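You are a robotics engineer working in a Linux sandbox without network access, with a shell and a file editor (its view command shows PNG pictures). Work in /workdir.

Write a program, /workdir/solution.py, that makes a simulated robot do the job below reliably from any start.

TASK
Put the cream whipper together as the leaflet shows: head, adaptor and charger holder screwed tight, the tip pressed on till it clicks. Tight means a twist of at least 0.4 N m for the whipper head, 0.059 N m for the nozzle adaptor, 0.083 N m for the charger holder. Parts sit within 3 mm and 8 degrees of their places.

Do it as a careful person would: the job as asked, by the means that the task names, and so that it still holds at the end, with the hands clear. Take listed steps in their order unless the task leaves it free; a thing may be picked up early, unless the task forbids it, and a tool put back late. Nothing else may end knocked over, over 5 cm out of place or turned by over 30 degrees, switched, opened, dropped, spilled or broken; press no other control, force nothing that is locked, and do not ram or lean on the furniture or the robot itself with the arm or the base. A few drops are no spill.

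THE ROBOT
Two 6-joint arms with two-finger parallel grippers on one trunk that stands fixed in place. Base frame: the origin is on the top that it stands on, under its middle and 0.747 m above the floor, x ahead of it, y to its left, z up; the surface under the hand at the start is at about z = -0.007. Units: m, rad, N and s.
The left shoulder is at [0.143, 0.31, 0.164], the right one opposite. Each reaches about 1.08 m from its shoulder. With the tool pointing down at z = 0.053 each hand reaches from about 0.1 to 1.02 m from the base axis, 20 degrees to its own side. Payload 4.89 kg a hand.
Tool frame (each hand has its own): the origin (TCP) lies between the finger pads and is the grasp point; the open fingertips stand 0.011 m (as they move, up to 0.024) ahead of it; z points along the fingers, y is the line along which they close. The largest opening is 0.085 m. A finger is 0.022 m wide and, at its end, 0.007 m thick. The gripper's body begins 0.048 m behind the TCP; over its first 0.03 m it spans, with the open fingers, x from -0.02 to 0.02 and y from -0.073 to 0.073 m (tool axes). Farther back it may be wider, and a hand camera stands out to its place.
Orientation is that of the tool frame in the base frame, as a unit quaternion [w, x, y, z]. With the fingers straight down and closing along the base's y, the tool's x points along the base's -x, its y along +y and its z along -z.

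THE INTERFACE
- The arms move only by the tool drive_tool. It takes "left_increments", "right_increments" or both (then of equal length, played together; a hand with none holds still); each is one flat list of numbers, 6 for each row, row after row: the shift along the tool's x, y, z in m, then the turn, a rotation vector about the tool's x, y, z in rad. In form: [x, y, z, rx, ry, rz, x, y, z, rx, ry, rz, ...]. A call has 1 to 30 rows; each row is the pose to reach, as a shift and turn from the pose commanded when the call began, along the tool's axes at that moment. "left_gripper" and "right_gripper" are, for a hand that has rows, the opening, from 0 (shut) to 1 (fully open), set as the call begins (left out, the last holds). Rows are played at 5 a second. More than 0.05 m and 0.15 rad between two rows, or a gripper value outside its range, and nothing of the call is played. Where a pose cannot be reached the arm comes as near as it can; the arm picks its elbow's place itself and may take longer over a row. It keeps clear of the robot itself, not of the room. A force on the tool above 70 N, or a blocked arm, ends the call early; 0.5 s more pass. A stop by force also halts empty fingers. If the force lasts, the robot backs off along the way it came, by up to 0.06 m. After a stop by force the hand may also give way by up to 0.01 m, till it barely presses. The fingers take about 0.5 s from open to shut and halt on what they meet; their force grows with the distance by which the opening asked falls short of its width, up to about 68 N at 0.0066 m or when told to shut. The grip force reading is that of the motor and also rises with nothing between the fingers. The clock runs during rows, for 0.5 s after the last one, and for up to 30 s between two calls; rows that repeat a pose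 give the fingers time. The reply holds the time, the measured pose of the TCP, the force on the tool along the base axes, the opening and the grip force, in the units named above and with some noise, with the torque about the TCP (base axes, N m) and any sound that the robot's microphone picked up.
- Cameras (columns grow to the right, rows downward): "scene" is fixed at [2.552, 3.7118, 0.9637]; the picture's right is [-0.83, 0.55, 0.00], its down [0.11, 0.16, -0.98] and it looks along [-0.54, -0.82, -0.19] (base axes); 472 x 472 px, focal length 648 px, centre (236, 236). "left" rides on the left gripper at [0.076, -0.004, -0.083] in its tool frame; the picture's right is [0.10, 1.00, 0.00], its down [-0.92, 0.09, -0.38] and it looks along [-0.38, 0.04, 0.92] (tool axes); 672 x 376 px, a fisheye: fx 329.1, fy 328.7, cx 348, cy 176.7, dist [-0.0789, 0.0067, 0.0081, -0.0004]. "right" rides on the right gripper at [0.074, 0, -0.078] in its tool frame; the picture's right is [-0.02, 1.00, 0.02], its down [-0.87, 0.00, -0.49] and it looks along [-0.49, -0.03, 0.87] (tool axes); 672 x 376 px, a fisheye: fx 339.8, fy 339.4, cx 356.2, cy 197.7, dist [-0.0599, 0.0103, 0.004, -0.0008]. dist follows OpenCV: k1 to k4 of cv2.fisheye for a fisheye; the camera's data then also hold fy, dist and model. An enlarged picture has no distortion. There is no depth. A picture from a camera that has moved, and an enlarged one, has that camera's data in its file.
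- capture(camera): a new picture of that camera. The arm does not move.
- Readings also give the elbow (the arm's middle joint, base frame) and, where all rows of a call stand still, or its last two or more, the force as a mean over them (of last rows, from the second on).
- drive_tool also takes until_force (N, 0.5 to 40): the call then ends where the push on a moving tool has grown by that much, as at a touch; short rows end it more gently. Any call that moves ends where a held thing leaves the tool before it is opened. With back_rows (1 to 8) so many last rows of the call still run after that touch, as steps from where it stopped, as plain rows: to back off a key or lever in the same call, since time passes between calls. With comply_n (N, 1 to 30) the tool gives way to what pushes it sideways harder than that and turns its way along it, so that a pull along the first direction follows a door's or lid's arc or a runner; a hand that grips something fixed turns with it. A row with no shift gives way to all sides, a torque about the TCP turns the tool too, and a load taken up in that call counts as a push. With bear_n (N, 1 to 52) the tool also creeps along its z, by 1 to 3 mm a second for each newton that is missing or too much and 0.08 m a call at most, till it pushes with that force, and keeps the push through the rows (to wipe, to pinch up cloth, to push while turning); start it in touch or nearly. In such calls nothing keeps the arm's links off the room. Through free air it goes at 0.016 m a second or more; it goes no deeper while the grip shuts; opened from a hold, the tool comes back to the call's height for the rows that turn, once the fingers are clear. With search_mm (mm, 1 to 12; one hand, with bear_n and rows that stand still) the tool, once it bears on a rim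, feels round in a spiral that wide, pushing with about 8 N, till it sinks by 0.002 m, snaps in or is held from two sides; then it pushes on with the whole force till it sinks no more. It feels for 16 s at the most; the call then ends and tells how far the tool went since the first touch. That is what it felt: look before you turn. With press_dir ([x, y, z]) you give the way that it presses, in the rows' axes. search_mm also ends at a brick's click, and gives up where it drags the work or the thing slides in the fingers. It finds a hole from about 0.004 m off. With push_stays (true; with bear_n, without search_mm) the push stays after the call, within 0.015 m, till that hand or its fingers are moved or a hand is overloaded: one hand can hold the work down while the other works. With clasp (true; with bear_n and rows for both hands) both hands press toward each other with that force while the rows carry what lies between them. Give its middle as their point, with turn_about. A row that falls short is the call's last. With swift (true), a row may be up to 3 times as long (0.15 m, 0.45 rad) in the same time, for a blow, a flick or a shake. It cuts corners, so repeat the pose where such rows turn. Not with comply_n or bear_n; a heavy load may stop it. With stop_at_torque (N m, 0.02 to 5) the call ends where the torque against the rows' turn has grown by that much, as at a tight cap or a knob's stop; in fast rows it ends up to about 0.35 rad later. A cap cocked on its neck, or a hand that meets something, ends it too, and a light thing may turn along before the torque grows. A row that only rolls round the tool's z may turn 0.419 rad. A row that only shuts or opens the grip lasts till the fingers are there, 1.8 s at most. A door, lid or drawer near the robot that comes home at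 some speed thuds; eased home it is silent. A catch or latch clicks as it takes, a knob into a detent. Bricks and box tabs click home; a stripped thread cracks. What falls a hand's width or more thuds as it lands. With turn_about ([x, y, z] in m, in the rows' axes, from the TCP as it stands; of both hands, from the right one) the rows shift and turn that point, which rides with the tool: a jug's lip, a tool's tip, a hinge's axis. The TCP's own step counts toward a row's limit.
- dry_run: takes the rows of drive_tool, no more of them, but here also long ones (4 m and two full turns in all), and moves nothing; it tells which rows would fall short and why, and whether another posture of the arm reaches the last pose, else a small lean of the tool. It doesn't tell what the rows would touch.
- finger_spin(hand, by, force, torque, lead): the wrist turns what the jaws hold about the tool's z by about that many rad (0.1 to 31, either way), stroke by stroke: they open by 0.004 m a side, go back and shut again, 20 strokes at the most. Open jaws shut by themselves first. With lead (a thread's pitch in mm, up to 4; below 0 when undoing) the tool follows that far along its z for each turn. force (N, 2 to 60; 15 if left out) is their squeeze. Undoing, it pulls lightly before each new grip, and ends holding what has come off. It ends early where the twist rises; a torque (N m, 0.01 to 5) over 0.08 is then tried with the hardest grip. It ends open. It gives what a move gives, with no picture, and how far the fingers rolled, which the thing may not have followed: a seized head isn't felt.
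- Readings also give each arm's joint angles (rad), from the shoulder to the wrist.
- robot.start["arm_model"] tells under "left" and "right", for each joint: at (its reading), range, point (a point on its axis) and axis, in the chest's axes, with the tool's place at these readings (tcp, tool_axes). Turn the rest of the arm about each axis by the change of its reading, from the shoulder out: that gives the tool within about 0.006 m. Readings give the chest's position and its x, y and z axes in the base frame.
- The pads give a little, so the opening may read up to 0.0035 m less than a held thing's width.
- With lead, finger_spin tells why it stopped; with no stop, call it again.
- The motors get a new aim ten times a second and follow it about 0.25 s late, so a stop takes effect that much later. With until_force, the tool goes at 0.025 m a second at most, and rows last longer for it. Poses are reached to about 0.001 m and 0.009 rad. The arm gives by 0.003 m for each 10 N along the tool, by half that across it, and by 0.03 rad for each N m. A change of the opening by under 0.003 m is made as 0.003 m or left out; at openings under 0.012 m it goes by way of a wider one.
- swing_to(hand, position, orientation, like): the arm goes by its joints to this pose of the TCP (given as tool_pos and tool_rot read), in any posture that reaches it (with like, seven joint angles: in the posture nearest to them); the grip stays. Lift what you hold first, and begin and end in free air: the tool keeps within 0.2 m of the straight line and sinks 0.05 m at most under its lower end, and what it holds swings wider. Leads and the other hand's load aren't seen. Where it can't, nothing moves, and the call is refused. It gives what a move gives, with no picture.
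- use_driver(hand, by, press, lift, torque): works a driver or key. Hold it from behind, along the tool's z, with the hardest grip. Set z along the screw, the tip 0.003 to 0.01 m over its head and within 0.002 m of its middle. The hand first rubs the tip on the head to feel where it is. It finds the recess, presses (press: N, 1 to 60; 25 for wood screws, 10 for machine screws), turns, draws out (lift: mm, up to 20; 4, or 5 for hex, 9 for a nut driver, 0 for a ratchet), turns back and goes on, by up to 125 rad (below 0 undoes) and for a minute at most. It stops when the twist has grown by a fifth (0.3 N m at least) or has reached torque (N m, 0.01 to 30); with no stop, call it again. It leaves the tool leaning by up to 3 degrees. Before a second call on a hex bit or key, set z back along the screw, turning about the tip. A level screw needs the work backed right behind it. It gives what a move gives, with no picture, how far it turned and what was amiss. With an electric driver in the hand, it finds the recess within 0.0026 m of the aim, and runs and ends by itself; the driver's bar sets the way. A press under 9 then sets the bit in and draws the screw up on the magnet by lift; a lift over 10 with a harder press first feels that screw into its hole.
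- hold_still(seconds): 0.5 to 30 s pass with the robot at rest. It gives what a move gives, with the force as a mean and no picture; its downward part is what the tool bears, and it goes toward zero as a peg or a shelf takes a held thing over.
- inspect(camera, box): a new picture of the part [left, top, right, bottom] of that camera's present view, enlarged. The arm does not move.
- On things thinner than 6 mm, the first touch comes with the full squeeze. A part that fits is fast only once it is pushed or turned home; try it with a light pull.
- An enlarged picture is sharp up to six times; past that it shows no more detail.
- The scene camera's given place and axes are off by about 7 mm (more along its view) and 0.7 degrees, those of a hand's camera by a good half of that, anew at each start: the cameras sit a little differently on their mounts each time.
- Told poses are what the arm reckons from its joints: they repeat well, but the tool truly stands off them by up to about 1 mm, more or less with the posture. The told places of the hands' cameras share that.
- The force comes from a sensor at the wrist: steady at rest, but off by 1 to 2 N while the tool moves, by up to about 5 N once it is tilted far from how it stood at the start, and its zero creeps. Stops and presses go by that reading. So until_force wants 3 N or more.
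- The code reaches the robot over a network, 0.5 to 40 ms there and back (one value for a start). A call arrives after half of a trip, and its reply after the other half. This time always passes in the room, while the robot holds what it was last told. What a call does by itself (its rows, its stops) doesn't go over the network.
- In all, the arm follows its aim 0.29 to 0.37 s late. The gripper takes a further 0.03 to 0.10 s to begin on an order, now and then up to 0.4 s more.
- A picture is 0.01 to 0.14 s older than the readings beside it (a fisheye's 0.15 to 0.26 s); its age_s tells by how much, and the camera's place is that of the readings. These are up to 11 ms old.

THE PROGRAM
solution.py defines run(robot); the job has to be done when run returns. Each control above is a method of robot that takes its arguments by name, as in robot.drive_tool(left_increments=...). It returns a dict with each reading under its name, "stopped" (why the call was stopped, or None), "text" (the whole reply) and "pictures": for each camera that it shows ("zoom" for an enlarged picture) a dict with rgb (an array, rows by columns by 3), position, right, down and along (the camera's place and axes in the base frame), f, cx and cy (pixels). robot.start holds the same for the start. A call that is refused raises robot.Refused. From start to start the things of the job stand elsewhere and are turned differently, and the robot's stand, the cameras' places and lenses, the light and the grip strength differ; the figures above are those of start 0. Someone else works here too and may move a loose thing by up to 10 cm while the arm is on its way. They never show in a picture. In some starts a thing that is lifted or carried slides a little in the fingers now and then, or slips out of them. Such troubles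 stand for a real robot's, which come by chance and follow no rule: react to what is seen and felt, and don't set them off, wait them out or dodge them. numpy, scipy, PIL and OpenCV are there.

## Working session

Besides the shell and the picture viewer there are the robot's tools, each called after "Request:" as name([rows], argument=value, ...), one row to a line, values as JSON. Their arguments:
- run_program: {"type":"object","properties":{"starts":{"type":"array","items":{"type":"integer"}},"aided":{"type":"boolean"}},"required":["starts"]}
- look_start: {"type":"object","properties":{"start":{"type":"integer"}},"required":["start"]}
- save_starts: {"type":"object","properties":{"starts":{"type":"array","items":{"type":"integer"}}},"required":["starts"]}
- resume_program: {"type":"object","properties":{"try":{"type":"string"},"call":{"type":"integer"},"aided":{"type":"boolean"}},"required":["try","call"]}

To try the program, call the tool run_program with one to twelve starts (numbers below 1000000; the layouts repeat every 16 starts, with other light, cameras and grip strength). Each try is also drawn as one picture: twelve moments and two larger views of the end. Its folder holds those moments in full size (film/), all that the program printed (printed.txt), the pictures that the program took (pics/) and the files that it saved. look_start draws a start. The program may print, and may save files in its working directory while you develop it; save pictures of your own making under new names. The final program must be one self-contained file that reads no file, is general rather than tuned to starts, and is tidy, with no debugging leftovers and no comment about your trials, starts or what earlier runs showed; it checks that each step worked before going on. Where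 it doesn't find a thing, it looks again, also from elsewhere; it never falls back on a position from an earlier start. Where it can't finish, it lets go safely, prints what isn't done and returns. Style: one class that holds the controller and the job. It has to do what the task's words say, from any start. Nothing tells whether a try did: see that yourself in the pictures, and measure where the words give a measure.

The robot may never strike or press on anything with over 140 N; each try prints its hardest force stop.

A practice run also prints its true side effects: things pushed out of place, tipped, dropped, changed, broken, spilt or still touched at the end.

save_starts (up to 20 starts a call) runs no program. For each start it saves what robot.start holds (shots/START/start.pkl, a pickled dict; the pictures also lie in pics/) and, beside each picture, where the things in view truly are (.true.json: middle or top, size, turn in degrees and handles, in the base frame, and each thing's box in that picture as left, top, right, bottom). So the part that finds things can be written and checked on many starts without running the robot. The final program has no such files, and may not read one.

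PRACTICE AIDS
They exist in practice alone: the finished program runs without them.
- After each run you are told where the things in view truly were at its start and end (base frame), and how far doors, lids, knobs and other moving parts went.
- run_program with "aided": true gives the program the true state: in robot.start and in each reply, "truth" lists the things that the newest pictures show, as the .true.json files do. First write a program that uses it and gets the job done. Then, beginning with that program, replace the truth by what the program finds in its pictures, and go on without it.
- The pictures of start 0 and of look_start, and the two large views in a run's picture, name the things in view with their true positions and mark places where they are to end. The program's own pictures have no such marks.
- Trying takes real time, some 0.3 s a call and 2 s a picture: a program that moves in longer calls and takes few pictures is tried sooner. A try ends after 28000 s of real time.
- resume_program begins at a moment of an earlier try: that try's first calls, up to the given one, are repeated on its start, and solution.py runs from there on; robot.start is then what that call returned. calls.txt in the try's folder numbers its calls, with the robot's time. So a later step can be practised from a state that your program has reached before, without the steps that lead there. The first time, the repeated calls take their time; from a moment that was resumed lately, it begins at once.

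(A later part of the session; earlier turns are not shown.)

```bash
cd /workdir; cat src/45_act.py
```

```text
    # ------------------------------------------------------------------ taking and putting down

    def grasp(self, hand, name, carried=False):
        """Shuts the jaws on a part and checks that it is between them."""
        self.set_jaws(hand, 0)
        tool, width = self.tool(hand), self.width(hand)
        wanted, across = self.span(name, tool), not self.lengthwise(name, tool)
        if not (0.2 * wanted if name == "gasket" else wanted - 5 * MM) < width < wanted + 3 * MM:
            self.set_jaws(hand, max(width, wanted) + JAW_PLAY)
            self.forget(name)
            raise RuntimeError(f"the {name} is not between the fingers")
        frame = np.linalg.inv(tool) @ (self.gripped(name, tool) if name == "gasket" and across else self.parts[name])
        if carried and across:
            frame = pose(frame[:3, 3] * [1, 0, 1], frame[:3, 2] * [1, 0, 1], frame[:3, 0])
        self.held[hand] = SimpleNamespace(name=name, frame=frame, width=width, span=wanted, pick=tool, carried=carried,
                                          squash=width / wanted if name == "gasket" and across else 1.0)

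    def lost(self, hand):
        return abs(self.width(hand) - self.held[hand].width) > 4 * MM

    def release(self, hand):
        """Opens the jaws and lifts them clear of the part."""
        name, frame = self.held[hand].name, self.tool(hand) @ self.held[hand].frame
        self.set_jaws(hand, self.held[hand].span + JAW_PLAY)
        self.held[hand] = None
        self.note(name, frame)
        if not self.withdraw(hand, UP * self.hover(name)):
            self.withdraw(hand, -0.04 * self.tool(hand)[:3, 2])

    def measure_grip(self, hand):
        """Sees how a carried part sits in the fingers; gives how far its foot is from where it was thought to be."""
        grip = self.held[hand]
        view = self.zoom_on(hand, grip.name, self.tool(hand) @ grip.frame)
        if self.lost(hand):
            raise RuntimeError(f"the {grip.name} has left the fingers")
        before, pivot = view.tool @ grip.frame, view.tool @ motion(UP * 0.015)
        spread = np.array([MM, 0.4 * MM, MM, 0.01, 0.05, 0.03 if grip.name == "head" else 0.01, 0])
        fit = self.fit_part([view], grip.name, before, pivot, spread, grip.squash)
        slid = self.fit_part([view], grip.name, before, pivot, spread * [3, 1, 3, 1, 3, 1, 0], grip.squash)
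        if slid.quality > max(1.2 * fit.quality, 1.8 * LEAST_FIT[grip.name]):
            fit = slid
        if fit.quality < LEAST_FIT[grip.name]:
            raise RuntimeError(f"the {grip.name} can't be made out in the fingers")
        grip.frame = np.linalg.inv(view.tool) @ fit.frame
        return np.linalg.norm((fit.frame - before)[:3, 3])

    def take(self, hand, name, pick):
        width, grip = self.span(name, pick), np.linalg.inv(self.parts[name]) @ pick
        self.park(OTHER[hand], self.parts[name][:3, 3])
        self.set_jaws(hand, width + 2 * JAW_PLAY)
        self.go(hand, shifted(pick, UP * self.hover(name)))
        self.sight(hand, name)
        pick = self.parts[name] @ grip
        self.set_jaws(hand, width + JAW_PLAY)
        self.align(hand, shifted(pick, UP * (self.hover(name) - 0.012)), 0.7 * MM)
        self.lower(hand, (self.tool(hand) - pick)[2, 3], 0.025, until_force=6)
        if (self.tool(hand) - pick)[2, 3] > 3 * MM:
            self.forget(name)
            raise RuntimeError(f"the fingers met something above the {name}")
        self.grasp(hand, name, carried=True)
        self.lower(hand, -self.hover(name))
        self.measure_grip(hand)

    def put_down(self, hand, frame):
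        """Puts the carried part down on the table in a given frame, by feel alone if it can't be made out."""
        grip = self.held[hand]
        self.go(hand, shifted(frame, UP * 0.03) @ np.linalg.inv(grip.frame))
        with contextlib.suppress(RuntimeError):
            self.measure_grip(hand)
            self.align(hand, shifted(frame, UP * 0.008) @ np.linalg.inv(grip.frame), 2 * MM)
        self.touch(hand, (self.tool(hand) @ grip.frame - frame)[2, 3] + 4 * MM, 0.008)
        self.release(hand)
        self.forget(grip.name)

    def put_aside(self, hand):
        """Puts the carried part down as it lay, at its old place or at another that is free."""
        grip = self.held[hand]
        self.note(grip.name, grip.pick @ grip.frame)
        spots = self.handy_spots(grip.name)
        if self.random.random() > self.variety:
            spots = np.vstack([self.footprint(grip.name, self.parts[grip.name]), spots])
        score, frame = self.choose_stand(hand, grip.name, grip.pick, np.eye(4), spots, self.obstacles(hand))
        if score == -np.inf:
            raise RuntimeError(f"there is no place to put the {grip.name} down")
        self.put_down(hand, frame)

    def drag(self, name):
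        """Draws a part that is hemmed in a little way into the open."""
        choice = self.choose_drag(name)
        if not choice:
            raise RuntimeError(f"no hand gets at the {name}")
        hand, tool, shift = choice
        self.park(OTHER[hand], self.parts[name][:3, 3])
        self.set_jaws(hand, 0)
        self.go(hand, shifted(tool, UP * 0.03))
        self.align(hand, shifted(tool, UP * 0.008), MM)
        if self.touch(hand, 0.014, 0.008):
            way = np.outer(np.linspace(0, 1, 13), shift) - UP * 2 * MM
            self.drive(hand, np.hstack([way @ tool[:3, :3], 0 * way]), until_force=20)
            self.note(name, shifted(self.parts[name], 0.55 * shift))
        self.withdraw(hand, UP * 0.03)
        self.forget(name)

    def relocate(self, name, spots=None):
        """Moves a part to one of the spots, or to where it is easier to take, and finds it there."""
        if spots is None:
            spots = self.handy_spots(name)
        move = self.choose_move(name, spots, self.free_hands())
        if not move and self.steadied():
            self.let_go()
            move = self.choose_move(name, spots, HANDS)
        if move:
            hand, pick, frame = move
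            place = frame @ np.linalg.inv(self.parts[name]) @ pick
            self.take(hand, name, pick)
            self.put_down(hand, pose(frame[:3, 3], frame[:3, 2], (place @ self.held[hand].frame)[:3, 0]))
        else:
            self.drag(name)
        self.locate(name)

    def locate(self, name):
        if name not in self.parts and not self.search(name):
            self.let_go()
            raise RuntimeError(f"the {name} is nowhere to be seen")

    # ------------------------------------------------------------------ steadying the bottle

    def steadied(self):
        return self.helper is not None and self.held[self.helper] is not None and not self.held[self.helper].carried

    def helping_arm(self):
        """Balls that fill the helping arm while it steadies the bottle."""
        if self.hold is None:
            return np.zeros((0, 4))
        return self.arm_balls(self.helper, self.hold, 2 * self.radius("bottle"))

    def top_part(self):
        return "head" if "head" in self.fitted else "bottle"

    def arrange(self):
        """Sees to it that the bottle stands where one hand can steady it and the other can work on it."""
        def in_place():
            frame = self.parts["bottle"]
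            return self.site is not None and frame[2, 2] > 0.99 and np.linalg.norm(frame[:3, 3] - self.site) < 0.008

        self.locate("bottle")
        for _ in range(4):
            if self.steadied() or in_place():
                return
            self.hold = self.site = None
            found = self.choose_site()
            if len(self.fitted) > 1 and not found:
                break
            if not in_place():
                self.relocate("bottle", self.site[None] if found else None)
        raise RuntimeError("the bottle can't be steadied")

    def steady(self):
        if self.steadied():
            return
        hand = self.helper
        self.park(self.worker)
        self.set_jaws(hand, OPEN)
        hold = self.skeleton(hand, self.hold)[0][0]
        self.go(hand, self.before_hold(hand, self.hold))
        hold = shifted(hold, (self.parts["bottle"][:3, 3] - self.site) * [1, 1, 0])
        self.sight(hand, self.top_part())
        self.align(hand, hold @ motion(-UP * (STAND_OFF - 0.005)), MM)
        try:
            self.align(hand, hold, MM)
            self.grasp(hand, "bottle")
        except RuntimeError:
            self.set_jaws(hand, OPEN)
            self.withdraw(hand, -hold[:3, 2] * STAND_OFF)
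            raise

    def let_go(self):
        if self.steadied():
            self.park(self.worker)
            self.set_jaws(self.helper, OPEN)
            self.held[self.helper] = None
            self.withdraw(self.helper, -self.tool(self.helper)[:3, 2] * STAND_OFF)

    # ------------------------------------------------------------------ fitting the parts

    def foot_above(self, hand, stage):
        grip = self.held[hand]
        return (self.tool(hand) @ grip.frame)[2, 3] - self.seat(grip.name, stage)[2]

    def set_on(self, name):
        """Carries the part in the working hand to its seat and lowers it as far as it goes."""
        hand, grip = self.worker, self.held[self.worker]
        for _ in range(4):
            score, place = self.choose_place(hand, name, grip.frame, self.joints(hand), self.helping_arm(), -MM)
            if score == -np.inf:
                raise RuntimeError(f"the {name} can't be set on in this grip")
            self.go(hand, shifted(place, self.seat(name, 0) - self.seat(name, 1) + UP * 0.02), low=True)
            if self.measure_grip(hand) < 2 * MM:
                break
        frame = pose(self.seat(name, 0) + UP * 0.005, UP, (self.tool(hand) @ grip.frame)[:3, 0])
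        self.align(hand, frame @ np.linalg.inv(grip.frame))
        self.touch(hand, self.foot_above(hand, 2) + 2 * MM)
        if name == "tip":
            self.press(hand, 26)
        if self.foot_above(hand, 1) > {"gasket": 4, "adaptor": 8, "holder": 8}.get(name, 2) * MM:
            self.press(hand, {"piston": 20, "tip": 36}.get(name, 10), search_mm=3)
        if self.lost(hand) or self.foot_above(hand, 0) > {"gasket": 2, "tip": -1.5}.get(name, -1) * MM:
            raise RuntimeError(f"the {name} did not go on")
        grip.carried = False
        self.note(name, self.tool(hand) @ grip.frame)

    def summit(self, name):
        """The way from a part's foot to the middle of its top; of the head, to the top of its valve port."""
        if name == "head":
            return self.parts[name][:3, 0] * PORTS["valve port"] * MM * self.scale + UP * self.length("valve port")
        return UP * self.length(name)

    def come_over(self, name, offset, opening, closed, turning=False):
        """Brings the working hand, pointing down, over a part on the whipper.

        Gives how far it has to go down for the fingertips to be at an offset from the part's foot.
        """
        hand, frame = self.worker, self.parts[name]
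        foot = np.r_[self.seat(name, 1)[:2], frame[2, 3]]
        frames = pose(foot + offset + UP * self.fingertip(closed), -UP, heading(np.radians(np.arange(0, 360, 5))))
        q = self.solve(hand, frames)
        room = self.clearance(hand, q, self.obstacles(hand, [name, "bottle", "gasket"]), opening, closed)
        if name == "head" and turning:
            room[np.abs(frames[:, :3, 1] @ frame[:3, 1]) > 0.65] = -1
        ease = self.roll_left(hand, q) if turning else -np.abs(q - self.joints(hand))[:, 5]
        best = np.argmax(100 * np.minimum(room, 0.006) + 0.1 * np.nan_to_num(ease))
        if room[best] < -MM:
            raise RuntimeError(f"there is no room above the {name}")
        drop = (self.summit(name) - offset)[2] + self.radius(name) * np.hypot(*frame[:2, 2]) + 0.008
        self.set_jaws(hand, opening)
        self.go(hand, shifted(frames[best], UP * (drop + 0.014)), low=True)
        self.align(hand, shifted(frames[best], UP * drop), 0.35 * MM if turning else 0.7 * MM)
        return (self.tool(hand) - frames[best])[2, 3]

    def reach_round(self, name):
        """Puts the open fingers round a part on the whipper from above, with the wrist wound back."""
        hand, width = self.worker, 2 * self.radius(name)
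        if self.held[hand]:
            self.release(hand)
        self.parts[name][2, 3] = min(self.parts[name][2, 3], self.seat(name, 1)[2])
        height = (GRIPS[name][0] + 1) * MM * self.scale
        drop = self.come_over(name, UP * height, width + JAW_PLAY, width, turning=True)
        if self.lower(hand, drop, 0.025, until_force=6)["stopped"]:
            self.forget(name)
            raise RuntimeError(f"the fingers met something above the {name}")

    def wind_down(self, name):
        """Screws a part down in long strokes until the twist rises."""
        hand = self.worker
        for _ in range(16):
            if not self.held[hand] or self.roll_left(hand, self.joints(hand)) < 0.5:
                self.reach_round(name)
                self.grasp(hand, name)
            angle = min(self.roll_left(hand, self.joints(hand)), 2.99)
            sink = PITCHES[name] * MM * self.scale * angle / (2 * np.pi)
            if self.turn(hand, self.seat(name, 1), angle, sink, stop_at_torque=0.3)["stopped"]:
                break
        self.reach_round(name)

    def spin_down(self, name):
        """Spins a light part down between the fingers until the twist rises."""
        hand = self.worker
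        self.reach_round(name)
        self.grasp(hand, name)
        force, torque = (25, 0.25) if name == "holder" else (15, 0.1)
        lead = PITCHES[name] * self.scale
        for _ in range(3):
            reply = self.call("finger_spin", hand=hand, by=30, force=force, torque=torque, lead=lead)
            if "stopped" in reply["text"]:
                break
        self.note(name, self.tool(hand) @ self.held[hand].frame)
        self.held[hand] = None
        if self.roll_left(hand, self.joints(hand)) < 0.7:
            self.roll(hand, -1.2)

    def work_free(self, name):
        """Works a part past a stiff spot with short, firm twists, easing off after each, until it turns lightly."""
        hand, opening = self.worker, 2 * self.radius(name) + JAW_PLAY / 2
        self.reach_round(name)
        unloaded, stroke, light = self.twist(hand), 0.15, 0.0
        for _ in range(STROKES):
            if self.roll_left(hand, self.joints(hand)) < 0.5:
                self.set_jaws(hand, opening)
                self.roll(hand, -2.8)
            if self.roll(hand, stroke, opening=0)["stopped"] or light > 1.2:
                break
            twist = self.twist(hand) - unloaded
            light = light + stroke if twist < 0.2 else 0.0
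            if not light:
                self.drive(hand, [(0, 0, 0, 0, 0, 0.01), (0, 0, 0, 0, 0, 0.06 * (twist < 0.52) - stroke)], opening)
                stroke = np.clip(stroke + 0.05 * (0.8 - twist), 0.12, 0.3)
        self.set_jaws(hand, opening)

    def tighten(self, name):
        """Twists the part between the fingers a little at a time, well past tight; gives the twist that it took."""
        hand, twists = self.worker, [0.0]
        self.rest()
        unloaded = self.twist(hand)
        self.grasp(hand, name)
        for _ in range(25):
            self.drive(hand, [(0, 0, 0, 0, 0, 0.02)] * 3)
            twists.append(self.twist(hand) - unloaded)
            if min(twists[-2:]) > max(2 * TWISTS[name], TWISTS[name] + 0.1):
                break
        self.release(hand)
        return sorted(twists)[-2]

    def feel_top(self, name, forces=()):
        """Finds a part's height with the fingertips on its top, after pushing it with each of the forces."""
        hand = self.worker
        opening = 0.03 * self.scale if name == "gasket" else 0.0
        self.come_over(name, self.summit(name), opening, opening)
        to_foot = self.fingertip(opening) - TIP_GIVE * (1 + max(forces, default=0) / 50) + self.summit(name)[2]
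        touched = self.touch(hand, self.tool(hand)[2, 3] - to_foot - self.seat(name, 2)[2] + 5 * MM)
        for force in forces:
            if touched and not (name == "tip" and self.clicked):
                self.press(hand, force, rows=20 if force > 50 else 8)
        foot = np.r_[self.seat(name, 2)[:2], self.tool(hand)[2, 3] - to_foot]
        self.withdraw(hand, UP * 0.04)
        self.note(name, pose(foot, UP, self.parts[name][:3, 0]))
        if not touched:
            self.forget(name)
            raise RuntimeError(f"the {name} is not on its seat")

    def is_home(self, name):
        return self.parts[name][2, 3] - self.seat(name, 2)[2] < 2.6 * MM

    def screw(self, name):
        """Screws a part down as far as it goes and finds out how far that is."""
        (self.wind_down if name == "head" else self.spin_down)(name)
        twist = self.tighten(name)
        if name == "head":
            self.measure(name)
            miss = (self.parts[name][:3, 3] - self.seat(name, 2)) * [1, 1, 0]
            self.note("bottle", shifted(self.parts["bottle"], miss))
        self.feel_top(name)
        if twist < 1.2 * TWISTS[name]:
            raise RuntimeError(f"the {name} is not tight")

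    def fasten(self, name):
        """Screws or pushes a part home and checks that it got there."""
        hand = self.worker
        if name in TWISTS:
            self.screw(name)
            for _ in range(BOUTS):
                if name == "holder" and not self.is_home(name):
                    self.work_free(name)
                    self.screw(name)
        else:
            if self.held[hand]:
                self.release(hand)
            self.feel_top(name, PUSHES[name])
        if not self.is_home(name):
            raise RuntimeError(f"the {name} is not home")
        self.fitted[name] = np.linalg.inv(self.parts["bottle"]) @ self.parts[name]
```

```bash
cd /workdir; grep -n "" runs/098_start229/log.txt | grep -v "drive_tool\|capture\|inspect" | cut -c1-200 | sed -n 1,140p
```

```text
1:#45    . R {'right_gripper': 0.0} [] (240.0 -150.2 379.5) F [-0.1, -0.1, 0.2] M [0.01, -0.01, 0.01] w 0.0
2:#47    . R {'until_force': 4} ['stopped in row 11 (right hand): the force on the tool changed by as much as was asked'] (309.3 -34.6 19.2) F [0.1, 0.5, 0.8] M [-0.06, 0.03, 0.01] w 0.0
3:#48 table (-4.7) ([-0.004, 0.123], 'scale 1.041')
4:#58 examine gasket (231.8 -349.3 -4.7) x24 [0.54, 0.25, 0.13, 0.21, 0.17, 0.53] ERR (1.3 0.6 0.2) tilt 0/0 scale 1.042
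5:#65 examine piston (274.2 -384.5 -4.7) x25 [0.34, 0.21, 0.12, 0.11, 0.11, 0.36] ERR (0.6 0.1 -0.4) tilt 0/0 
6:#74 examine adaptor (135.5 -29.8 -4.7) x21 [0.09, 0.09, 0.29, 0.23, 0.29, 0.31] ERR (-0.4 0.8 -0.8) tilt 90/90 
7:#81 examine charger (419.1 -124.1 -4.7) x25 [0.34, 0.12, 0.08, 0.09, 0.07, 0.35] ERR (-0.1 0.8 0.1) tilt 0/0 
8:#88 examine bottle (537.9 -258.3 -4.7) x35 [0.62, 0.07, 0.08, 0.09, 0.06, 0.63] ERR (0.1 -0.2 -0.1) tilt 0/0 
9:#95 examine holder (337.7 -192.3 -4.7) x27 [0.04, 0.03, 0.42, 0.19, 0.42, 0.43] ERR (-0.2 0.1 0.1) tilt 90/90 
10:#103 examine tip (170.2 -251.3 -4.7) x41 [0.06, 0.06, 0.41, 0.22, 0.41, 0.61] ERR (1.0 0.8 -0.4) tilt 90/89 
11:#111 examine head (235.6 -157.2 -4.7) x27 [0.4, 0.4, 0.15, 0.16, 0.15, 0.44] ERR (0.6 0.1 -0.7) yaw -0 tilt 0 
12:#111 ===== survey True sim 193s real 215s
13:#111 SITE True left ('(275.0 -35.0 -4.7)', '(548.1 -268.2 -4.7)', array([ 0.88,  0.41,  2.57,  1.4 , -1.62, -0.  ])) 21s
14:#111 RELOCATE bottle
15:#111 TAKE right bottle lean 0 to axis 0
16:#116 sight right bottle [0.58] (0.3 -0.1 0.0) ERR (0.4 -0.3 -0.1) tilt 0/0
17:#119    . R {'until_force': 6} [] (548.2 -268.1 95.0) F [-0.6, 0.0, 0.1] M [0.0, -0.07, 0.01] w 0.0712
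18:#120    . R {'right_gripper': 0.0} [] (548.3 -267.9 95.1) F [-1.4, -0.9, 0.1] M [0.06, -0.13, 0.0] w 0.058
19:#121    . R {} ['stopped in row 4 (right hand): the held thing left the tool'] (548.1 -268.5 165.0) F [-0.6, -0.3, 0.1] M [0.04, -0.07, 0.01] w 0.0192
20:#123 grip bottle [] (0.0 0.0 0.0) 0.0deg ERR (-3.9 -0.4 69.8) tilt 0/0
21:#123 !! SETBACK RuntimeError('the bottle has left the fingers') measure_grip<take<relocate<arrange<dump<persist
22:#148 examine bottle (552.4 -266.5 -4.7) x34 [0.61, 0.06, 0.09, 0.08, 0.07, 0.61] ERR (0.5 0.3 -0.1) tilt 0/0 
23:#148 SITE True left ('(275.0 -35.0 -4.7)', '(552.5 -267.7 -4.7)', array([ 0.88,  0.41,  2.57,  1.4 , -1.62, -0.  ])) 8s
24:#148 RELOCATE bottle
25:#148 TAKE left bottle lean 0 to axis 0
26:#155 sight left bottle [0.61] (0.8 0.3 0.0) ERR (1.3 0.7 -0.1) tilt 0/0
27:#158    . L {'until_force': 6} [] (553.0 -268.2 95.0) F [-0.6, -0.6, 0.2] M [0.08, -0.08, 0.01] w 0.0712
28:#159    . L {'left_gripper': 0.0} [] (553.0 -268.2 94.9) F [-1.0, -0.6, 0.8] M [0.08, -0.07, 0.0] w 0.0585
29:#162 grip bottle [0.65, 0.65] (-0.5 -0.0 -0.2) 0.0deg ERR (0.2 0.2 -0.4) tilt 0/0
30:#165 grip bottle [0.67, 0.67] (-0.3 -0.1 0.6) 0.1deg ERR (-0.8 -0.2 0.1) tilt 0/0
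31:#167    . L {'until_force': 4} ['stopped in row 8 (left hand): the force on the tool changed by as much as was asked'] (275.7 -35.1 95.4) F [0.1, -0.8, -3.1] M [0.05, 0.02, 0.01] w 0.058
32:#176 examine bottle (275.9 -34.9 -4.7) x31 [0.57, 0.07, 0.1, 0.11, 0.08, 0.57] ERR (0.6 0.3 -0.1) tilt 0/0 
33:#176 ===== dump gasket True sim 321s real 353s
34:#176 ===== dump gasket True sim 321s real 353s
35:#176 RELOCATE gasket
36:#176 TAKE left gasket lean 0 to axis 0
37:#181 sight left gasket [0.72] (0.0 0.4 0.0) ERR (1.4 1.0 0.2) tilt 0/0
38:#184    . L {'until_force': 6} [] (231.6 -351.4 23.0) F [-1.5, -1.2, 3.0] M [0.26, 0.03, 0.05] w 0.0585
39:#185    . L {'left_gripper': 0.0} [] (231.8 -351.2 21.5) F [-0.2, -0.2, -0.4] M [0.04, -0.03, 0.0] w 0.0
40:#186 !! SETBACK RuntimeError('the gasket is not between the fingers') grasp<take<relocate<bring<add<persist
41:#195 examine gasket (232.4 -351.0 -4.7) x0 [0.02, 0.02, 0.05, 0.04, 0.05, 0.06]  scale 1.042
42:#219 examine gasket (283.9 -319.2 -4.7) x26 [0.55, 0.21, 0.16, 0.17, 0.17, 0.62] ERR (-0.4 0.3 0.2) tilt 0/0 scale 1.042
43:#219 RELOCATE gasket
44:#219 TAKE left gasket lean 0 to axis 0
45:#226 sight left gasket [0.76] (1.3 0.0 0.0) ERR (1.0 0.3 0.2) tilt 0/0
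46:#229    . L {'until_force': 6} [] (281.3 -320.5 21.6) F [-0.2, -0.7, -0.1] M [0.11, -0.01, 0.01] w 0.0585
47:#230    . L {'left_gripper': 0.0} [] (281.0 -320.4 23.2) F [-0.7, -0.8, 3.1] M [0.3, 0.07, -0.01] w 0.0204
48:#233 grip gasket [0.58, 0.58] (0.7 0.0 -1.7) 0.6deg ERR (1.2 1.1 1.7) tilt 1/0
49:#236 grip gasket [0.62, 0.61] (0.3 -0.0 -0.4) 0.3deg ERR (1.3 2.0 1.6) tilt 0/1
50:#238    . L {'until_force': 4} ['stopped in row 7 (left hand): the force on the tool changed by as much as was asked'] (449.3 -245.6 23.2) F [-0.1, -1.4, 1.0] M [0.18, 0.02, 0.01] w 0.0204
51:#248 examine gasket (450.0 -244.8 -4.7) x30 [0.66, 0.25, 0.16, 0.15, 0.17, 0.67] ERR (0.6 0.6 0.2) tilt 0/0 scale 1.042
52:#254 sight left bottle [0.5] (0.3 -0.5 0.0) ERR (0.9 -0.2 -0.1) tilt 0/0
53:#257    . L {'left_gripper': 0.0} [] (269.4 -25.3 66.9) F [-0.2, -2.8, 0.1] M [0.0, 0.01, 0.35] w 0.0571
54:#264 measure bottle [0.54] (0.9 0.3 0.0) ERR (-0.2 0.1 -0.1) tilt 0/0
55:#264 TAKE right gasket lean 0 to axis 0
56:#270 sight right gasket [0.65] (-0.5 -0.8 0.0) ERR (0.1 -0.2 0.2) tilt 0/0
57:#273    . R {'until_force': 6} [] (448.1 -246.2 22.1) F [-1.2, -0.2, 0.8] M [0.04, -0.16, 0.01] w 0.0585
58:#274    . R {'right_gripper': 0.0} [] (448.1 -246.1 22.6) F [-1.5, -0.3, 3.6] M [0.02, -0.11, -0.01] w 0.0204
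59:#277 grip gasket [0.53, 0.53] (1.4 -0.0 -1.1) 0.7deg ERR (-0.8 0.6 0.8) tilt 1/0
60:#280 grip gasket [0.54, 0.54] (0.5 0.0 -0.7) 0.7deg ERR (-0.5 0.6 1.2) tilt 1/0
61:#284    . R {'until_force': 4} ['stopped in row 4 (right hand): the force on the tool changed by as much as was asked'] (279.3 -35.2 148.3) F [-1.5, 0.4, 0.3] M [-0.01, -0.27, -0.04] w 0.0204
62:#284 foot gasket (0.2 0.4 2.4)
63:#284 foot gasket (0.2 0.4 2.4)
64:#290    . R {'until_force': 4} ['stopped in row 7 (right hand): the force on the tool changed by as much as was asked'] (277.4 -34.3 154.1) F [-0.3, -0.6, 1.5] M [0.03, -0.15, -0.01] w 0.0313
65:#291    . R {'bear_n': 32} [] (277.6 -33.6 148.9) F [-7.2, -1.1, 31.1] M [-0.12, 0.03, -0.12] w 0.0316
66:#292    . R {'bear_n': 50} [] (278.1 -33.2 148.7) F [-9.8, -3.9, 50.0] M [-0.33, 0.2, -0.04] w 0.0325
67:#293    . R {} ['stopped in row 3 (right hand): the held thing left the tool'] (278.0 -35.2 169.2) F [-1.0, -0.1, 0.1] M [0.01, -0.14, -0.01] w 0.0313
68:#295 HOME gasket (0.6) ERR (-0.2 0.1 0.2) tilt 0/0
69:#295 ===== add gasket True sim 511s real 586s
70:#295 TAKE right head lean 0 to axis 0
71:#300 sight right head [0.44] (-0.6 -0.1 0.0) ERR (0.1 0.0 -0.7) yaw 0 tilt 0
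72:#303    . R {'until_force': 6} [] (236.1 -158.7 21.2) F [-1.1, -0.2, 0.0] M [0.04, -0.14, 0.01] w 0.0692
73:#304    . R {'right_gripper': 0.0} [] (236.1 -158.7 21.4) F [-1.1, -0.6, 1.7] M [0.06, -0.17, -0.01] w 0.0568
74:#307 grip head [0.45, 0.45] (-0.2 0.0 -0.2) 0.3deg ERR (0.1 0.2 -0.3) yaw 0 tilt 0
75:#336 examine head (412.7 -379.8 -4.7) x0 [0.09, 0.05, 0.07, 0.05, 0.06, 0.13]  
76:#343 examine head (429.1 -298.3 -4.7) x0 [0.12, 0.12, 0.14, 0.11, 0.12, 0.18]  
77:#350 examine head (161.1 -333.3 -4.7) x0 [0.07, 0.06, 0.09, 0.04, 0.07, 0.11]  
78:#357 examine head (163.5 -473.8 -4.7) x0 [0.06, 0.06, 0.06, 0.06, 0.06, 0.21]  
79:#380 examine head (412.9 -383.6 -4.7) x0 [0.12, 0.09, 0.1, 0.07, 0.05, 0.12]  
80:#387 examine head (160.9 -345.4 -4.7) x0 [0.07, 0.07, 0.07, 0.06, 0.06, 0.15]  
81:#394 examine head (429.1 -295.2 -4.7) x0 [0.07, 0.12, 0.09, 0.09, 0.07, 0.14]  
82:#401 examine head (162.7 -481.4 -4.7) x0 [0.06, 0.06, 0.08, 0.06, 0.05, 0.07]  
83:#424 examine head (427.1 -306.5 -4.7) x0 [0.11, 0.08, 0.07, 0.08, 0.08, 0.17]  
84:#431 examine head (411.1 -369.1 -4.7) x0 [0.03, 0.07, 0.05, 0.05, 0.05, 0.15]  
85:#438 examine head (165.6 -318.0 -4.7) x0 [0.06, 0.07, 0.06, 0.05, 0.05, 0.16]  
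86:#446 examine head (9.4 -317.9 -4.7) x0 [0.03, 0.02, 0.06, 0.06, 0.06, 0.15]  
87:#470 examine head (398.5 -371.6 -4.7) x0 [0.08, 0.05, 0.04, 0.06, 0.05, 0.14]  
88:#477 examine head (137.3 -317.5 -4.7) x0 [0.07, 0.06, 0.04, 0.05, 0.05, 0.18]  
89:#484 examine head (-8.6 -319.7 -4.7) x0 [0.08, 0.11, 0.09, 0.11, 0.08, 0.15]  
90:#492 examine head (438.6 -306.8 -4.7) x0 [0.08, 0.09, 0.1, 0.1, 0.11, 0.12]  
91:#501 examine head (277.8 -34.9 110.3) x0 [0.09, 0.1, 0.1, 0.07, 0.07, 0.1]  
92:#504 !! SETBACK RuntimeError('the head is nowhere to be seen') locate<dump<persist
93:#533 examine head (413.1 -379.7 -4.7) x0 [0.08, 0.08, 0.05, 0.03, 0.07, 0.18]  
94:#542 examine head (429.2 -298.1 -4.7) x0 [0.08, 0.07, 0.09, 0.11, 0.1, 0.13]  
95:#551 examine head (161.3 -333.1 -4.7) x0 [0.07, 0.07, 0.09, 0.08, 0.09, 0.22]  
96:#559 examine head (163.5 -473.6 -4.7) x0 [0.07, 0.06, 0.07, 0.06, 0.06, 0.21]  
97:#583 examine head (412.9 -383.8 -4.7) x0 [0.05, 0.05, 0.06, 0.04, 0.05, 0.07]  
98:#592 examine head (160.9 -346.0 -4.7) x0 [0.06, 0.05, 0.06, 0.04, 0.06, 0.07]  
99:#603 examine head (429.1 -295.6 -4.7) x0 [0.1, 0.12, 0.1, 0.08, 0.11, 0.11]  
100:#611 examine head (162.4 -481.9 -4.7) x0 [0.07, 0.06, 0.07, 0.07, 0.06, 0.21]  
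101:#637 examine head (411.0 -369.6 -4.7) x0 [0.06, 0.06, 0.07, 0.08, 0.06, 0.06]  
102:#646 examine head (426.8 -306.4 -4.7) x0 [0.1, 0.06, 0.08, 0.07, 0.1, 0.12]  
103:#653 examine head (164.6 -318.9 -4.7) x0 [0.06, 0.04, 0.05, 0.04, 0.04, 0.16]  
104:#661 examine head (3.4 319.2 -4.7) x0 [0.04, 0.04, 0.04, 0.05, 0.05, 0.08]  
105:#689 examine head (398.3 -370.2 -4.7) x0 [0.08, 0.05, 0.09, 0.08, 0.07, 0.07]  
106:#698 examine head (135.4 -316.6 -4.7) x0 [0.06, 0.05, 0.03, 0.04, 0.05, 0.09]  
107:#706 examine head (136.4 316.7 -4.7) x0 [0.06, 0.06, 0.06, 0.06, 0.06, 0.11]  
108:#716 examine head (441.4 -311.3 -4.7) x0 [0.09, 0.09, 0.11, 0.08, 0.09, 0.13]  
109:#727 examine head (277.8 -34.9 110.3) x0 [0.08, 0.07, 0.06, 0.07, 0.09, 0.07]  
110:#727 !! SETBACK RuntimeError('the head is nowhere to be seen') locate<dump<persist
111:#754 examine head (412.8 -379.6 -4.7) x0 [0.04, 0.09, 0.09, 0.07, 0.06, 0.11]  
112:#761 examine head (429.5 -298.3 -4.7) x0 [0.11, 0.1, 0.1, 0.11, 0.1, 0.17]  
113:#771 examine head (161.6 -334.1 -4.7) x0 [0.08, 0.08, 0.08, 0.06, 0.08, 0.21]  
114:#780 examine head (163.5 -473.5 -4.7) x0 [0.1, 0.1, 0.05, 0.06, 0.05, 0.05]  
115:#803 examine head (412.4 -384.1 -4.7) x0 [0.07, 0.08, 0.06, 0.09, 0.09, 0.1]  
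116:#810 examine head (160.6 -346.6 -4.7) x0 [0.06, 0.07, 0.06, 0.06, 0.05, 0.17]  
117:#818 examine head (428.4 -294.6 -4.7) x10 [0.1, 0.09, 0.11, 0.08, 0.07, 0.18] ERR (-1.0 -12.8 8.7) tilt 98/112 
118:#825 examine head (162.2 -482.6 -4.7) x10 [0.06, 0.07, 0.06, 0.07, 0.06, 0.21] ERR (-1.0 -12.8 8.7) tilt 98/112 
119:#825 ===== dump head True sim 1778s real 2318s
120:#825 RELOCATE head
121:#825 TAKE right head lean -41 to axis 60
122:#829 sight right head [0.15]  
123:#829 !! SETBACK RuntimeError('the head is no longer where it was') sight<take<relocate<bring<add<persist
124:#839 examine head (433.0 -304.8 -4.7) x0 [0.1, 0.1, 0.09, 0.1, 0.11, 0.12]  
125:#868 examine head (412.2 -382.2 -4.7) x0 [0.05, 0.06, 0.07, 0.05, 0.05, 0.07]  
126:#875 examine head (429.9 -297.1 -4.7) x0 [0.08, 0.09, 0.08, 0.11, 0.1, 0.14]  
127:#883 examine head (161.2 -342.1 -4.7) x0 [0.07, 0.06, 0.05, 0.05, 0.06, 0.11]  
128:#892 examine head (163.5 -477.0 -4.7) x0 [0.05, 0.06, 0.06, 0.08, 0.06, 0.09]  
129:#918 examine head (413.0 -384.2 -4.7) x0 [0.06, 0.06, 0.06, 0.05, 0.08, 0.09]  
130:#926 examine head (161.0 -346.3 -4.7) x0 [0.06, 0.05, 0.06, 0.04, 0.05, 0.08]  
131:#937 examine head (429.2 -295.6 -4.7) x0 [0.08, 0.08, 0.09, 0.12, 0.09, 0.14]  
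132:#948 examine head (-383.7 172.0 -4.7) x0 [0.03, 0.03, 0.04, 0.03, 0.02, 0.07]  
133:#979 examine head (425.8 -309.1 -4.7) x0 [0.08, 0.1, 0.11, 0.09, 0.09, 0.13]  
134:#988 examine head (411.6 -369.1 -4.7) x0 [0.04, 0.04, 0.05, 0.09, 0.08, 0.14]  
135:#998 examine head (2.7 319.0 -4.7) x0 [0.05, 0.05, 0.04, 0.04, 0.04, 0.07]  
136:#1009 examine head (132.8 -544.9 -4.7) x0 [0.04, 0.04, 0.08, 0.03, 0.06, 0.12]  
137:#1037 examine head (398.2 -370.3 -4.7) x0 [0.11, 0.12, 0.04, 0.05, 0.1, 0.19]  
138:#1045 examine head (134.5 -317.4 -4.7) x0 [0.05, 0.07, 0.07, 0.04, 0.05, 0.07]  
139:#1055 examine head (136.2 316.5 -4.7) x0 [0.06, 0.06, 0.06, 0.04, 0.04, 0.2]  
140:#1065 examine head (441.4 -310.0 -4.7) x0 [0.08, 0.08, 0.09, 0.11, 0.09, 0.12]  
```

```bash
cd /workdir; cat src/30_find.py
```

```text
    # ------------------------------------------------------------------ the survey of the table

    def look_round(self, hand, point):
        """Wide pictures to all sides, with the tool at a point."""
        views = []
        q = np.fmax.reduce(self.solve(hand, pose(point, -UP, heading(np.arange(3.0)))))
        for q[5] in np.linspace(-2.5, 2.5, 5) * (1 if self.joints(hand)[5] < 0 else -1):
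            if self.travel(hand, q):
                self.rest()
                views.append(self.look(hand))
        return views

    def cover(self, view, balls):
        """The part of a wide picture that balls take up."""
        mask = np.zeros(view.size[::-1], np.uint8)
        rays = balls[:, :3] - view.camera[:3, 3]
        ahead = rays @ view.camera[:3, 2] > 0.13
        discs = pose(balls[ahead, :3], rays[ahead])
        ring = heading(np.arange(10) * np.pi / 5)
        rims = discs[:, None, :3, 3] + np.einsum("nij,kj->nki", discs[:, :3, :3], ring) * balls[ahead, 3, None, None]
        for rim in np.round(self.project(view, rims)).astype(np.int32):
            cv2.fillConvexPoly(mask, rim, 1)
        return mask > 0

    def robot_cover(self, view):
        """The part of a wide picture that shows the robot, or nothing."""
        mask = self.cover(view, np.vstack([MAST] + [self.arm_balls(hand) for hand in HANDS])).astype(np.uint8)
        for low, high in self.hand_boxes(view.hand, view.opening)[:9]:
            points = placed(view.tool, grid(*np.linspace(low - MM, high + MM, 5).T))
            cv2.fillConvexPoly(mask, cv2.convexHull(self.project(view, points).astype(np.int32)), 1)
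        rows, columns = np.indices(mask.shape)
        return (mask > 0) | (np.hypot(columns - view.lens["cx"], rows - view.lens["cy"]) > 0.49 * PICTURE[0])

    @staticmethod
    def bare(view):
        """Where a view shows the table's own colour."""
        red, blue, light = np.moveaxis(cv2.GaussianBlur(view.tone, (0, 0), 0.8), -1, 0)
        return (red > -0.09) & (red < 0.05) & (np.abs(blue) < 0.07) & (light > -0.6) & (light < 0.35)

    def gather(self, views, images, points):
        """At points, the mean of the views' images, and how many of the views see each point."""
        total, count = np.zeros(points.shape[:-1]), np.zeros(points.shape[:-1])
        for view, image in zip(views, images):
            layers = np.dstack([image * view.clear, view.clear]).astype(np.float32)
            value, seen = np.moveaxis(self.sample(layers, self.project(view, points), outside=0), -1, 0)
            total, count = total + value, count + seen
        return total / np.maximum(count, 0.5), count

    def bare_map(self, views):
        return self.gather(views, [self.bare(view) for view in views], MAP + UP * self.table)[0]

    def on_map(self, image, points):
        return self.sample(image.astype(np.float32), (points - MAP[0, 0])[..., 1::-1] / CELL, outside=0)

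    def rule_out(self, views, balls):
        """Leaves out of the views what is already accounted for."""
        for view in views:
            view.clear &= ~self.cover(view, balls + [0, 0, 0, 0.004])

    def find_leaflet(self, views):
        """Finds the leaflet's stand by its straight foot, with bare table before it and at both ends."""
        bare = self.bare_map(views)
        cells = np.dstack(np.meshgrid(np.arange(0, 0.8, CELL), np.arange(-0.8, 0.8, CELL), [self.table], indexing="ij"))
        best = None
        for angle in np.radians(np.arange(-100, 100, 1.5)):
            frame = motion(turn=UP * angle)
            turned = self.on_map(bare, placed(frame, cells))
            strip, patch = ndimage.uniform_filter(turned, (5, 95)), ndimage.uniform_filter(turned, 5)
            ends = np.minimum(np.roll(patch, 62, 1), np.roll(patch, -62, 1))
            score = (np.roll(strip, 5, 0) - strip - np.roll(strip, -10, 0) + 0.5 * ends)[5:]
            row, column = np.unravel_index(np.argmax(score), score.shape)
            if best is None or score.max() > best[0]:
                covered = column - 65 + np.nonzero(turned[row + 6, column - 65:column + 66] < 0.3)[0]
                best = score.max(), frame[:3, 0], placed(frame, cells[row + 2, covered])
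        score, back, foot = best
        if score < 0.7:
            raise RuntimeError("the leaflet is not in sight")
        across = foot[-1] - foot[0]
        slope = np.linalg.norm(across) * (0.36 * back + 0.63 * UP)
        sheet = foot[0] + grid(np.linspace(0, 1, 22), np.linspace(0, 1, 17)) @ [across, slope]
        self.leaflet = np.column_stack([sheet + 0.008 * back, np.full(len(sheet), 0.016)])
        return back

    def find_table(self, views):
        """Finds how far the table reaches."""
        labels = ndimage.label(ndimage.binary_opening(self.bare_map(views) > 0.6, iterations=3))[0]
        region = labels == 1 + np.argmax(np.bincount(labels.ravel())[1:])
        top = np.zeros(region.shape, np.uint8)
        cv2.fillConvexPoly(top, cv2.convexHull(np.argwhere(region)[:, ::-1].astype(np.int32)), 1)
        self.edge_distance = ndimage.distance_transform_edt(top) * CELL

    def find_wall(self, views, back):
        """Finds the wall behind the leaflet by the straight top of the table's dark raised rim."""
        points = MAP + UP * (self.table + RIM_HEIGHT)
        (red, count), (light, _) = (self.gather(views, [view.tone[..., i] for view in views], points) for i in (0, 2))
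        rim = ndimage.binary_erosion(count > 0.5, iterations=4) & (red < 0.07) & (light < 0) & (light > -1.2)
        shade, best = light + 4 * red, 0
        for normal in heading(np.arctan2(back[1], back[0]) + np.linspace(-0.45, 0.45, 91)):
            rise = np.clip(self.on_map(shade, MAP[rim] + 0.02 * normal) - shade[rim], 0, 1.2) ** 2
            votes = np.histogram(MAP[rim] @ normal, np.arange(0.2, 1, CELL), weights=rise)[0]
            votes = ndimage.gaussian_filter1d(votes, 1.5)
            if votes.max() > best:
                best, self.walls = votes.max(), [(normal, 0.2 + CELL * np.argmax(votes) - 0.008)]

    def find_clutter(self, views):
        """Fills with balls whatever else lies or stands on the table."""
        self.clutter = np.zeros((0, 4))
        images = [(view.tone[..., 0] > 0.07) | (view.tone[..., 2] < -0.7) for view in views]
        from_plates = ndimage.distance_transform_edt(self.floor(MAP) == self.table) * CELL
        in_reach = (np.linalg.norm(MAP, axis=2) < 0.78) & (MAP[..., 0] > -0.05)
        for height in (0.015, 0.058):
            share, count = self.gather(views, images, MAP + UP * (self.table + height))
            inside = in_reach & (self.edge_distance > 1.8 * height) & (from_plates > 0.8 * height)
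            solid = ndimage.binary_opening((share > 0.75) & (count > 1.5) & inside)
            labels = ndimage.label(solid)[0]
            solid &= np.bincount(labels.ravel())[labels] > 35
            levels = self.table + np.arange(height - 0.005, 0, -0.012)
            points = MAP[::2, ::2][solid[::2, ::2]][:, None] + UP * levels[:, None]
            balls = np.insert(points.reshape(-1, 3), 3, 0.007, axis=1)
            self.clutter = np.vstack([self.clutter, balls])
            self.rule_out(views, balls)

    def sightings(self, name, views):
        """Points at which the views may show a part, the likeliest first."""
        radius, length = self.radius(name), self.length(name)
        bare, count = self.gather(views, [self.bare(view) for view in views], MAP + UP * self.table)
        seen = (count > 0.5) & (self.floor(MAP) == self.table)
        apart = ndimage.uniform_filter(bare * seen, 30) / (ndimage.uniform_filter(1.0 * seen, 30) + 0.05)
        if name in ("bottle", "head"):
            images, heights = [~self.bare(view) for view in views], [length, 0.04]
        else:
            images = [ndimage.grey_closing(self.likeness(name, view.tone), 7) for view in views]
            heights = [min(radius, length), 0.7 * length]
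        scores = []
        for height, weight in zip(heights, (1, 0.7)):
            share, count = self.gather(views, images, MAP + UP * (self.table + height))
            share = share * count / (count + 0.5)
            blur = min(radius, 0.02) * 0.55 / CELL
            spot, around = ndimage.gaussian_filter(share, blur), ndimage.gaussian_filter(share, 3 * blur + 4)
            scores.append(weight * (spot - around))
        score = np.max(scores, 0) * np.minimum(apart, 0.6) * (self.edge_distance > 0)
        score[self.floor(MAP) > self.table] *= 0.3
        peaks = (score == ndimage.maximum_filter(score, 15)) & (score > max(0.02, 0.3 * score.max()))
        points = []
        for peak in np.argwhere(peaks)[np.argsort(-score[peaks])[:4]]:
            near = np.linalg.norm(MAP - MAP[tuple(peak)], axis=2) < max(length, 2 * radius) * 0.6
            weights = np.maximum(score[near] - 0.6 * score[tuple(peak)], 0)
            points.append(np.average(MAP[near], 0, weights) + UP * self.table)
        return points

    # ------------------------------------------------------------------ close looks

    def viewpoints(self, hand, point, height, without):
        """Two postures from which a camera sees a point from opposite sides, and how good they are."""
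        lean, bearing, roll = grid([0, 0.35, 0.7], np.arange(8) * np.pi / 4, np.arange(12) * np.pi / 6)[84:].T
        along = heading(bearing) * np.tan(lean)[:, None] - UP
        frames = pose(point - along * height, along, heading(roll))
        q = self.solve(hand, frames)
        other_arm = self.standing_by(OTHER[hand], point)
        room = self.clearance(hand, q, np.vstack([self.surroundings(), other_arm]), OPEN)
        frames, q, lean, room = (values[room > 0.008] for values in (frames, q, lean, room))
        if len(q) < 2:
            return -np.inf, []
        rays = unit((frames @ self.mount[hand])[:, :3, 3] - point)
        balls = np.vstack([self.surroundings(without), other_arm])
        nearest = np.clip(rays @ (balls[:, :3] - point).T, 0.03, height)[..., None] * rays[:, None]
        sight = (np.linalg.norm(point + nearest - balls[:, :3], axis=2) - balls[:, 3]).min(1)
        merit = 30 * np.minimum(room, 0.025) + 30 * np.minimum(sight, 0.02) - lean
        merit += self.random.normal(size=len(q)) * self.variety
        pairs = (merit[:, None] + merit - 0.5 * frames[:, :3, 0] @ frames[:, :3, 0].T
                 + 2 * np.minimum(np.linalg.norm(rays[:, None] - rays, axis=2), 0.5)
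                 - 0.03 * (np.abs(q - self.joints(hand)).sum(1)[:, None] + np.abs(q[:, None] - q).sum(2)))
        return pairs.max(), q[list(np.unravel_index(np.argmax(pairs), pairs.shape))]

    def look_at(self, point, radius, height, without=()):
        """Enlarged pictures of a ball round a point from two sides, by the hand that gets there best."""
        options = [(*self.viewpoints(hand, point, height, without), hand) for hand in self.free_hands()]
        for _, postures, hand in sorted(options, key=lambda option: -option[0]):
            views = []
            for q in postures:
                self.park(OTHER[hand], point)
                if not self.travel(hand, q, low=True):
                    break
                self.set_jaws(hand, OPEN)
                views.append(self.zoom(hand, point, radius))
            if len(views) == 2:
                return views
        raise RuntimeError("no camera gets near enough")

    def attitudes(self, name):
        """The ways in which a part can come to rest, as frames with its middle over the origin."""
        ups = {"bottle": [UP, (1, 0, 0)], "gasket": [UP, -UP, (1, 0, 0), (0.4, 0, 1), (0.4, 0, -1)],
               "head": [UP, -UP, (0, 0.4, -1), (0, -0.4, -1), *heading(np.radians(np.arange(-30, 211, 30)))]}
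        frames = []
        for up in ups.get(name, [UP, -UP, (1, 0, 0)]):
            frame = np.linalg.inv(pose(UP * self.length(name) / 2, up, (0.1, 1, 0.2)))
            frame = shifted(frame, -UP * self.lowest_point(name, frame))
            turns = 1 if name != "head" and abs(frame[2, 2]) > 0.99 else 18 if name in ("head", "gasket") else 60
            frames += [motion(turn=UP * angle) @ frame for angle in np.arange(turns) * 2 * np.pi / turns]
        return frames

    def edge_maps(self, name, view):
        """For eight directions, a reduced picture of how near an edge is that might be the part's."""
        def reduced(image):
            return cv2.resize(image, None, fx=1 / 3, fy=1 / 3, interpolation=cv2.INTER_AREA)

        down, across = np.gradient(reduced(view.colour), axis=(0, 1))
        like = self.likeness(name, reduced(view.tone))
        weight = 1 if like is None else 0.2 + 0.8 * cv2.dilate(like, np.ones((5, 5)))
        maps = []
        for x, y, _ in heading(np.arange(8) * np.pi / 8):
            slope, askew = (np.linalg.norm(a * across + b * down, axis=2) for a, b in ((x, y), (y, -x)))
            strength = np.maximum(slope - 1.2 * askew - 1, 0)
            maps.append(cv2.GaussianBlur(cv2.dilate(weight * strength / (strength + 5), np.ones((3, 3))), (0, 0), 1.2))
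        return np.pad(maps, ((0, 0), (1, 1), (1, 1)))

    def rough_matches(self, name, views, point):
        """A few different resting frames near a point in which a part's outline best matches the views' edges."""
        steps = np.arange(-15, 16) * 1.5 * MM
        shifts = grid(steps, steps, [0, 0.007, 0.014])
        maps = [self.edge_maps(name, view) for view in views]
        matches = []
        for frame in shifted(np.array(self.attitudes(name)), point):
            score, sized = np.zeros(len(shifts)), frame @ np.diag([MM * self.scale] * 3 + [1])
            for view, edges in zip(views, maps):
                points, tangents, _, _ = self.outline(self.solids(name), view, sized)
                points, tangents = points[::2], tangents[::2]
                pixels = self.project(view, points)
                x, y = (self.project(view, points + 0.01 * tangents) - pixels).T
                direction = np.round(np.arctan2(-x, y) * 8 / np.pi).astype(int) % 8
                slopes = np.array([self.project(view, points + MM * axis) - pixels for axis in np.eye(3)]) / MM
                cells = np.clip((pixels + np.tensordot(shifts, slopes, 1) + 3.5) / 3, 0, view.size // 3 + 1).astype(int)
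                score += edges[direction, cells[..., 1], cells[..., 0]].sum(1) / (len(points) + 10)
            score *= np.where(shifts[:, 2] > 0, 0.85, 1)
            matches.append((score.max(), shifted(frame, shifts[np.argmax(score)])))
        chosen = [frame for _, frame in matches[:2 * (name != "head")]]
        for _, frame in sorted(matches, key=lambda match: -match[0]):
            if all(np.abs(frame - other)[:3, :3].max() > 0.2 for other in chosen):
                chosen.append(frame)
        return chosen[:5]

    def refine(self, name, views, frame, rise=0.0, lean=0.0, sizing=0.0):
        """Fits a resting part; its height, its tilt and its size may be unsure, too."""
        turn = 0.08 if name == "head" or abs(frame[2, 2]) < 0.999 else 0
        spread = [2 * MM, 2 * MM, rise, lean, lean, turn, sizing]
        return self.fit_part(views, name, frame, pose(self.middle(name, frame)), spread)

    def recognise(self, name, views, point):
        """The best fit of a part near a point, where it lies flat or leans on something."""
        def height(fit):
            return self.lowest_point(name, fit.frame) - self.table

        sizing = 0.03 if name == "gasket" and "bottle" not in self.parts else 0
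        fits = [self.refine(name, views, frame, sizing=sizing) for frame in self.rough_matches(name, views, point)]
        flat = max(fits, key=lambda fit: fit.quality * (1 if height(fit) < 3 * MM else 0.85))
        leaning = self.refine(name, views, flat.frame, 2 * MM, 0.1, sizing)
        if height(leaning) < -3 * MM or 0.8 * leaning.quality < flat.quality:
            return flat
        if height(leaning) < 3.5 * MM:
            leaning.frame = shifted(leaning.frame, -UP * height(leaning))
        return leaning

    def examine(self, name, point, best=0.0):
        """Looks closely at a place and notes the part if it shows better than so far; gives how well it has shown."""
        middle = point + UP * (0.07 if name == "bottle" else 0.015)
        try:
            views = self.look_at(middle, max(self.length(name) / 2, 1.2 * self.radius(name)) + 0.022, 0.15)
        except RuntimeError:
            return best
        fit = self.recognise(name, views, point)
        if fit.all_round / LEAST_FIT[name] < max(best, 1):
            return best
        self.scale = fit.scale
        self.note(name, fit.frame)
        return fit.all_round / LEAST_FIT[name]

    def find(self, name, points, best=0.0):
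        """Examines places until a part is surely at one of them; gives how well it has shown, or 0."""
        for point in points:
            if best < SURE:
                best = self.examine(name, point, best)
        return best

    def search(self, name):
        """Looks for a part where it was last, then from above that place, then from elsewhere."""
        lookouts = grid([0.15, 0.45], [-0.35, 0.0, 0.35], [0.38])
        lookouts[:, :2] += self.random.normal(size=(6, 2)) * 0.15 * self.variety
        seats, best = [self.seat(name, 2)] if self.hold is not None and name in SEATS else [], 0.0
        if name in self.last_seen:
            last = self.last_seen[name]
            near = [seat for seat in seats if np.hypot(*(last - seat)[:2]) < 0.02 and last[2] > seat[2] - 3 * MM]
            best = self.find(name, [np.r_[last[:2], self.table]] if last[2] < self.table + 0.03 else near)
            lookouts = np.vstack([np.r_[last[:2], 0.32], lookouts[np.argsort(np.linalg.norm(lookouts - last, axis=1))]])
        for count, point in enumerate(lookouts):
            if best > SURE or (best and count > 12 * self.variety):
                break
            hand = min(self.free_hands(), key=lambda hand: abs(from_shoulder(hand, point) - 0.55))
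            self.park(OTHER[hand], point)
            self.set_jaws(hand, OPEN)
            views = self.look_round(hand, point)
            self.rule_out(views, self.surroundings())
            if len(views) > 1:
                best = self.find(name, self.sightings(name, views), best)
        return best or self.find(name, seats)

    def note(self, name, frame):
        """Notes where a part is; what is fitted together moves as one."""
        self.parts[name] = frame
        if name in self.fitted:
            bottle = frame @ np.linalg.inv(self.fitted[name])
            self.parts.update({part: bottle @ local for part, local in self.fitted.items()})

    def forget(self, name):
        for part in self.fitted if name in self.fitted else [name]:
            self.last_seen[part] = self.footprint(part, self.parts.pop(part))

    def zoom_on(self, hand, name, frame):
        self.rest()
        return self.zoom(hand, self.middle(name, frame), max(0.6 * self.length(name), 1.5 * self.radius(name)) + 0.008)

    def sight(self, hand, name):
        """Measures a part afresh from where the hand is, and makes sure that it has stayed in place."""
        before, from_side = self.parts[name], self.tool(hand)[2, 2] > -0.2
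        fit = self.refine(name, [self.zoom_on(hand, name, before)], before, 2 * MM * from_side)
        fit.frame[2, 3] = before[2, 3]
        moved = np.linalg.norm(self.middle(name, fit.frame) - self.middle(name, before))
        if fit.quality < LEAST_FIT[name] * (1.35 - self.variety) or moved > (5 + 10 * self.variety) * MM:
            self.forget(name)
            raise RuntimeError(f"the {name} is no longer where it was")
        self.note(name, fit.frame)

    def measure(self, name):
        """Sees from two sides exactly where the top of the bottle, or the head on it, is."""
        frame = self.parts[name]
        top = placed(frame, UP * self.length(name))
        stacked = [part for part in self.parts if part in self.fitted or self.on_seat(part)]
        summit = max(self.parts[part][2, 3] + self.length(part) for part in stacked)
        views = self.look_at(top + UP * 0.01, 0.048, max(summit - top[2] + 0.03, 0.055), stacked)
        spread = [2 * MM, 2 * MM, 1.5 * MM, 0, 0, 0.1 * (name == "head"), 0]
        starts = [frame @ motion(turn=UP * angle) for angle in (0, -0.35, 0.35)[:3 if name == "head" else 1]]
        fits = [self.fit_part(views, name, start, pose(top), spread) for start in starts]
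        fit = max(fits, key=lambda fit: fit.quality)
        if fit.quality < LEAST_FIT[name]:
            raise RuntimeError(f"the {name} can't be made out")
        fit.frame[2, 3] = frame[2, 3]
        self.note(name, fit.frame)
```

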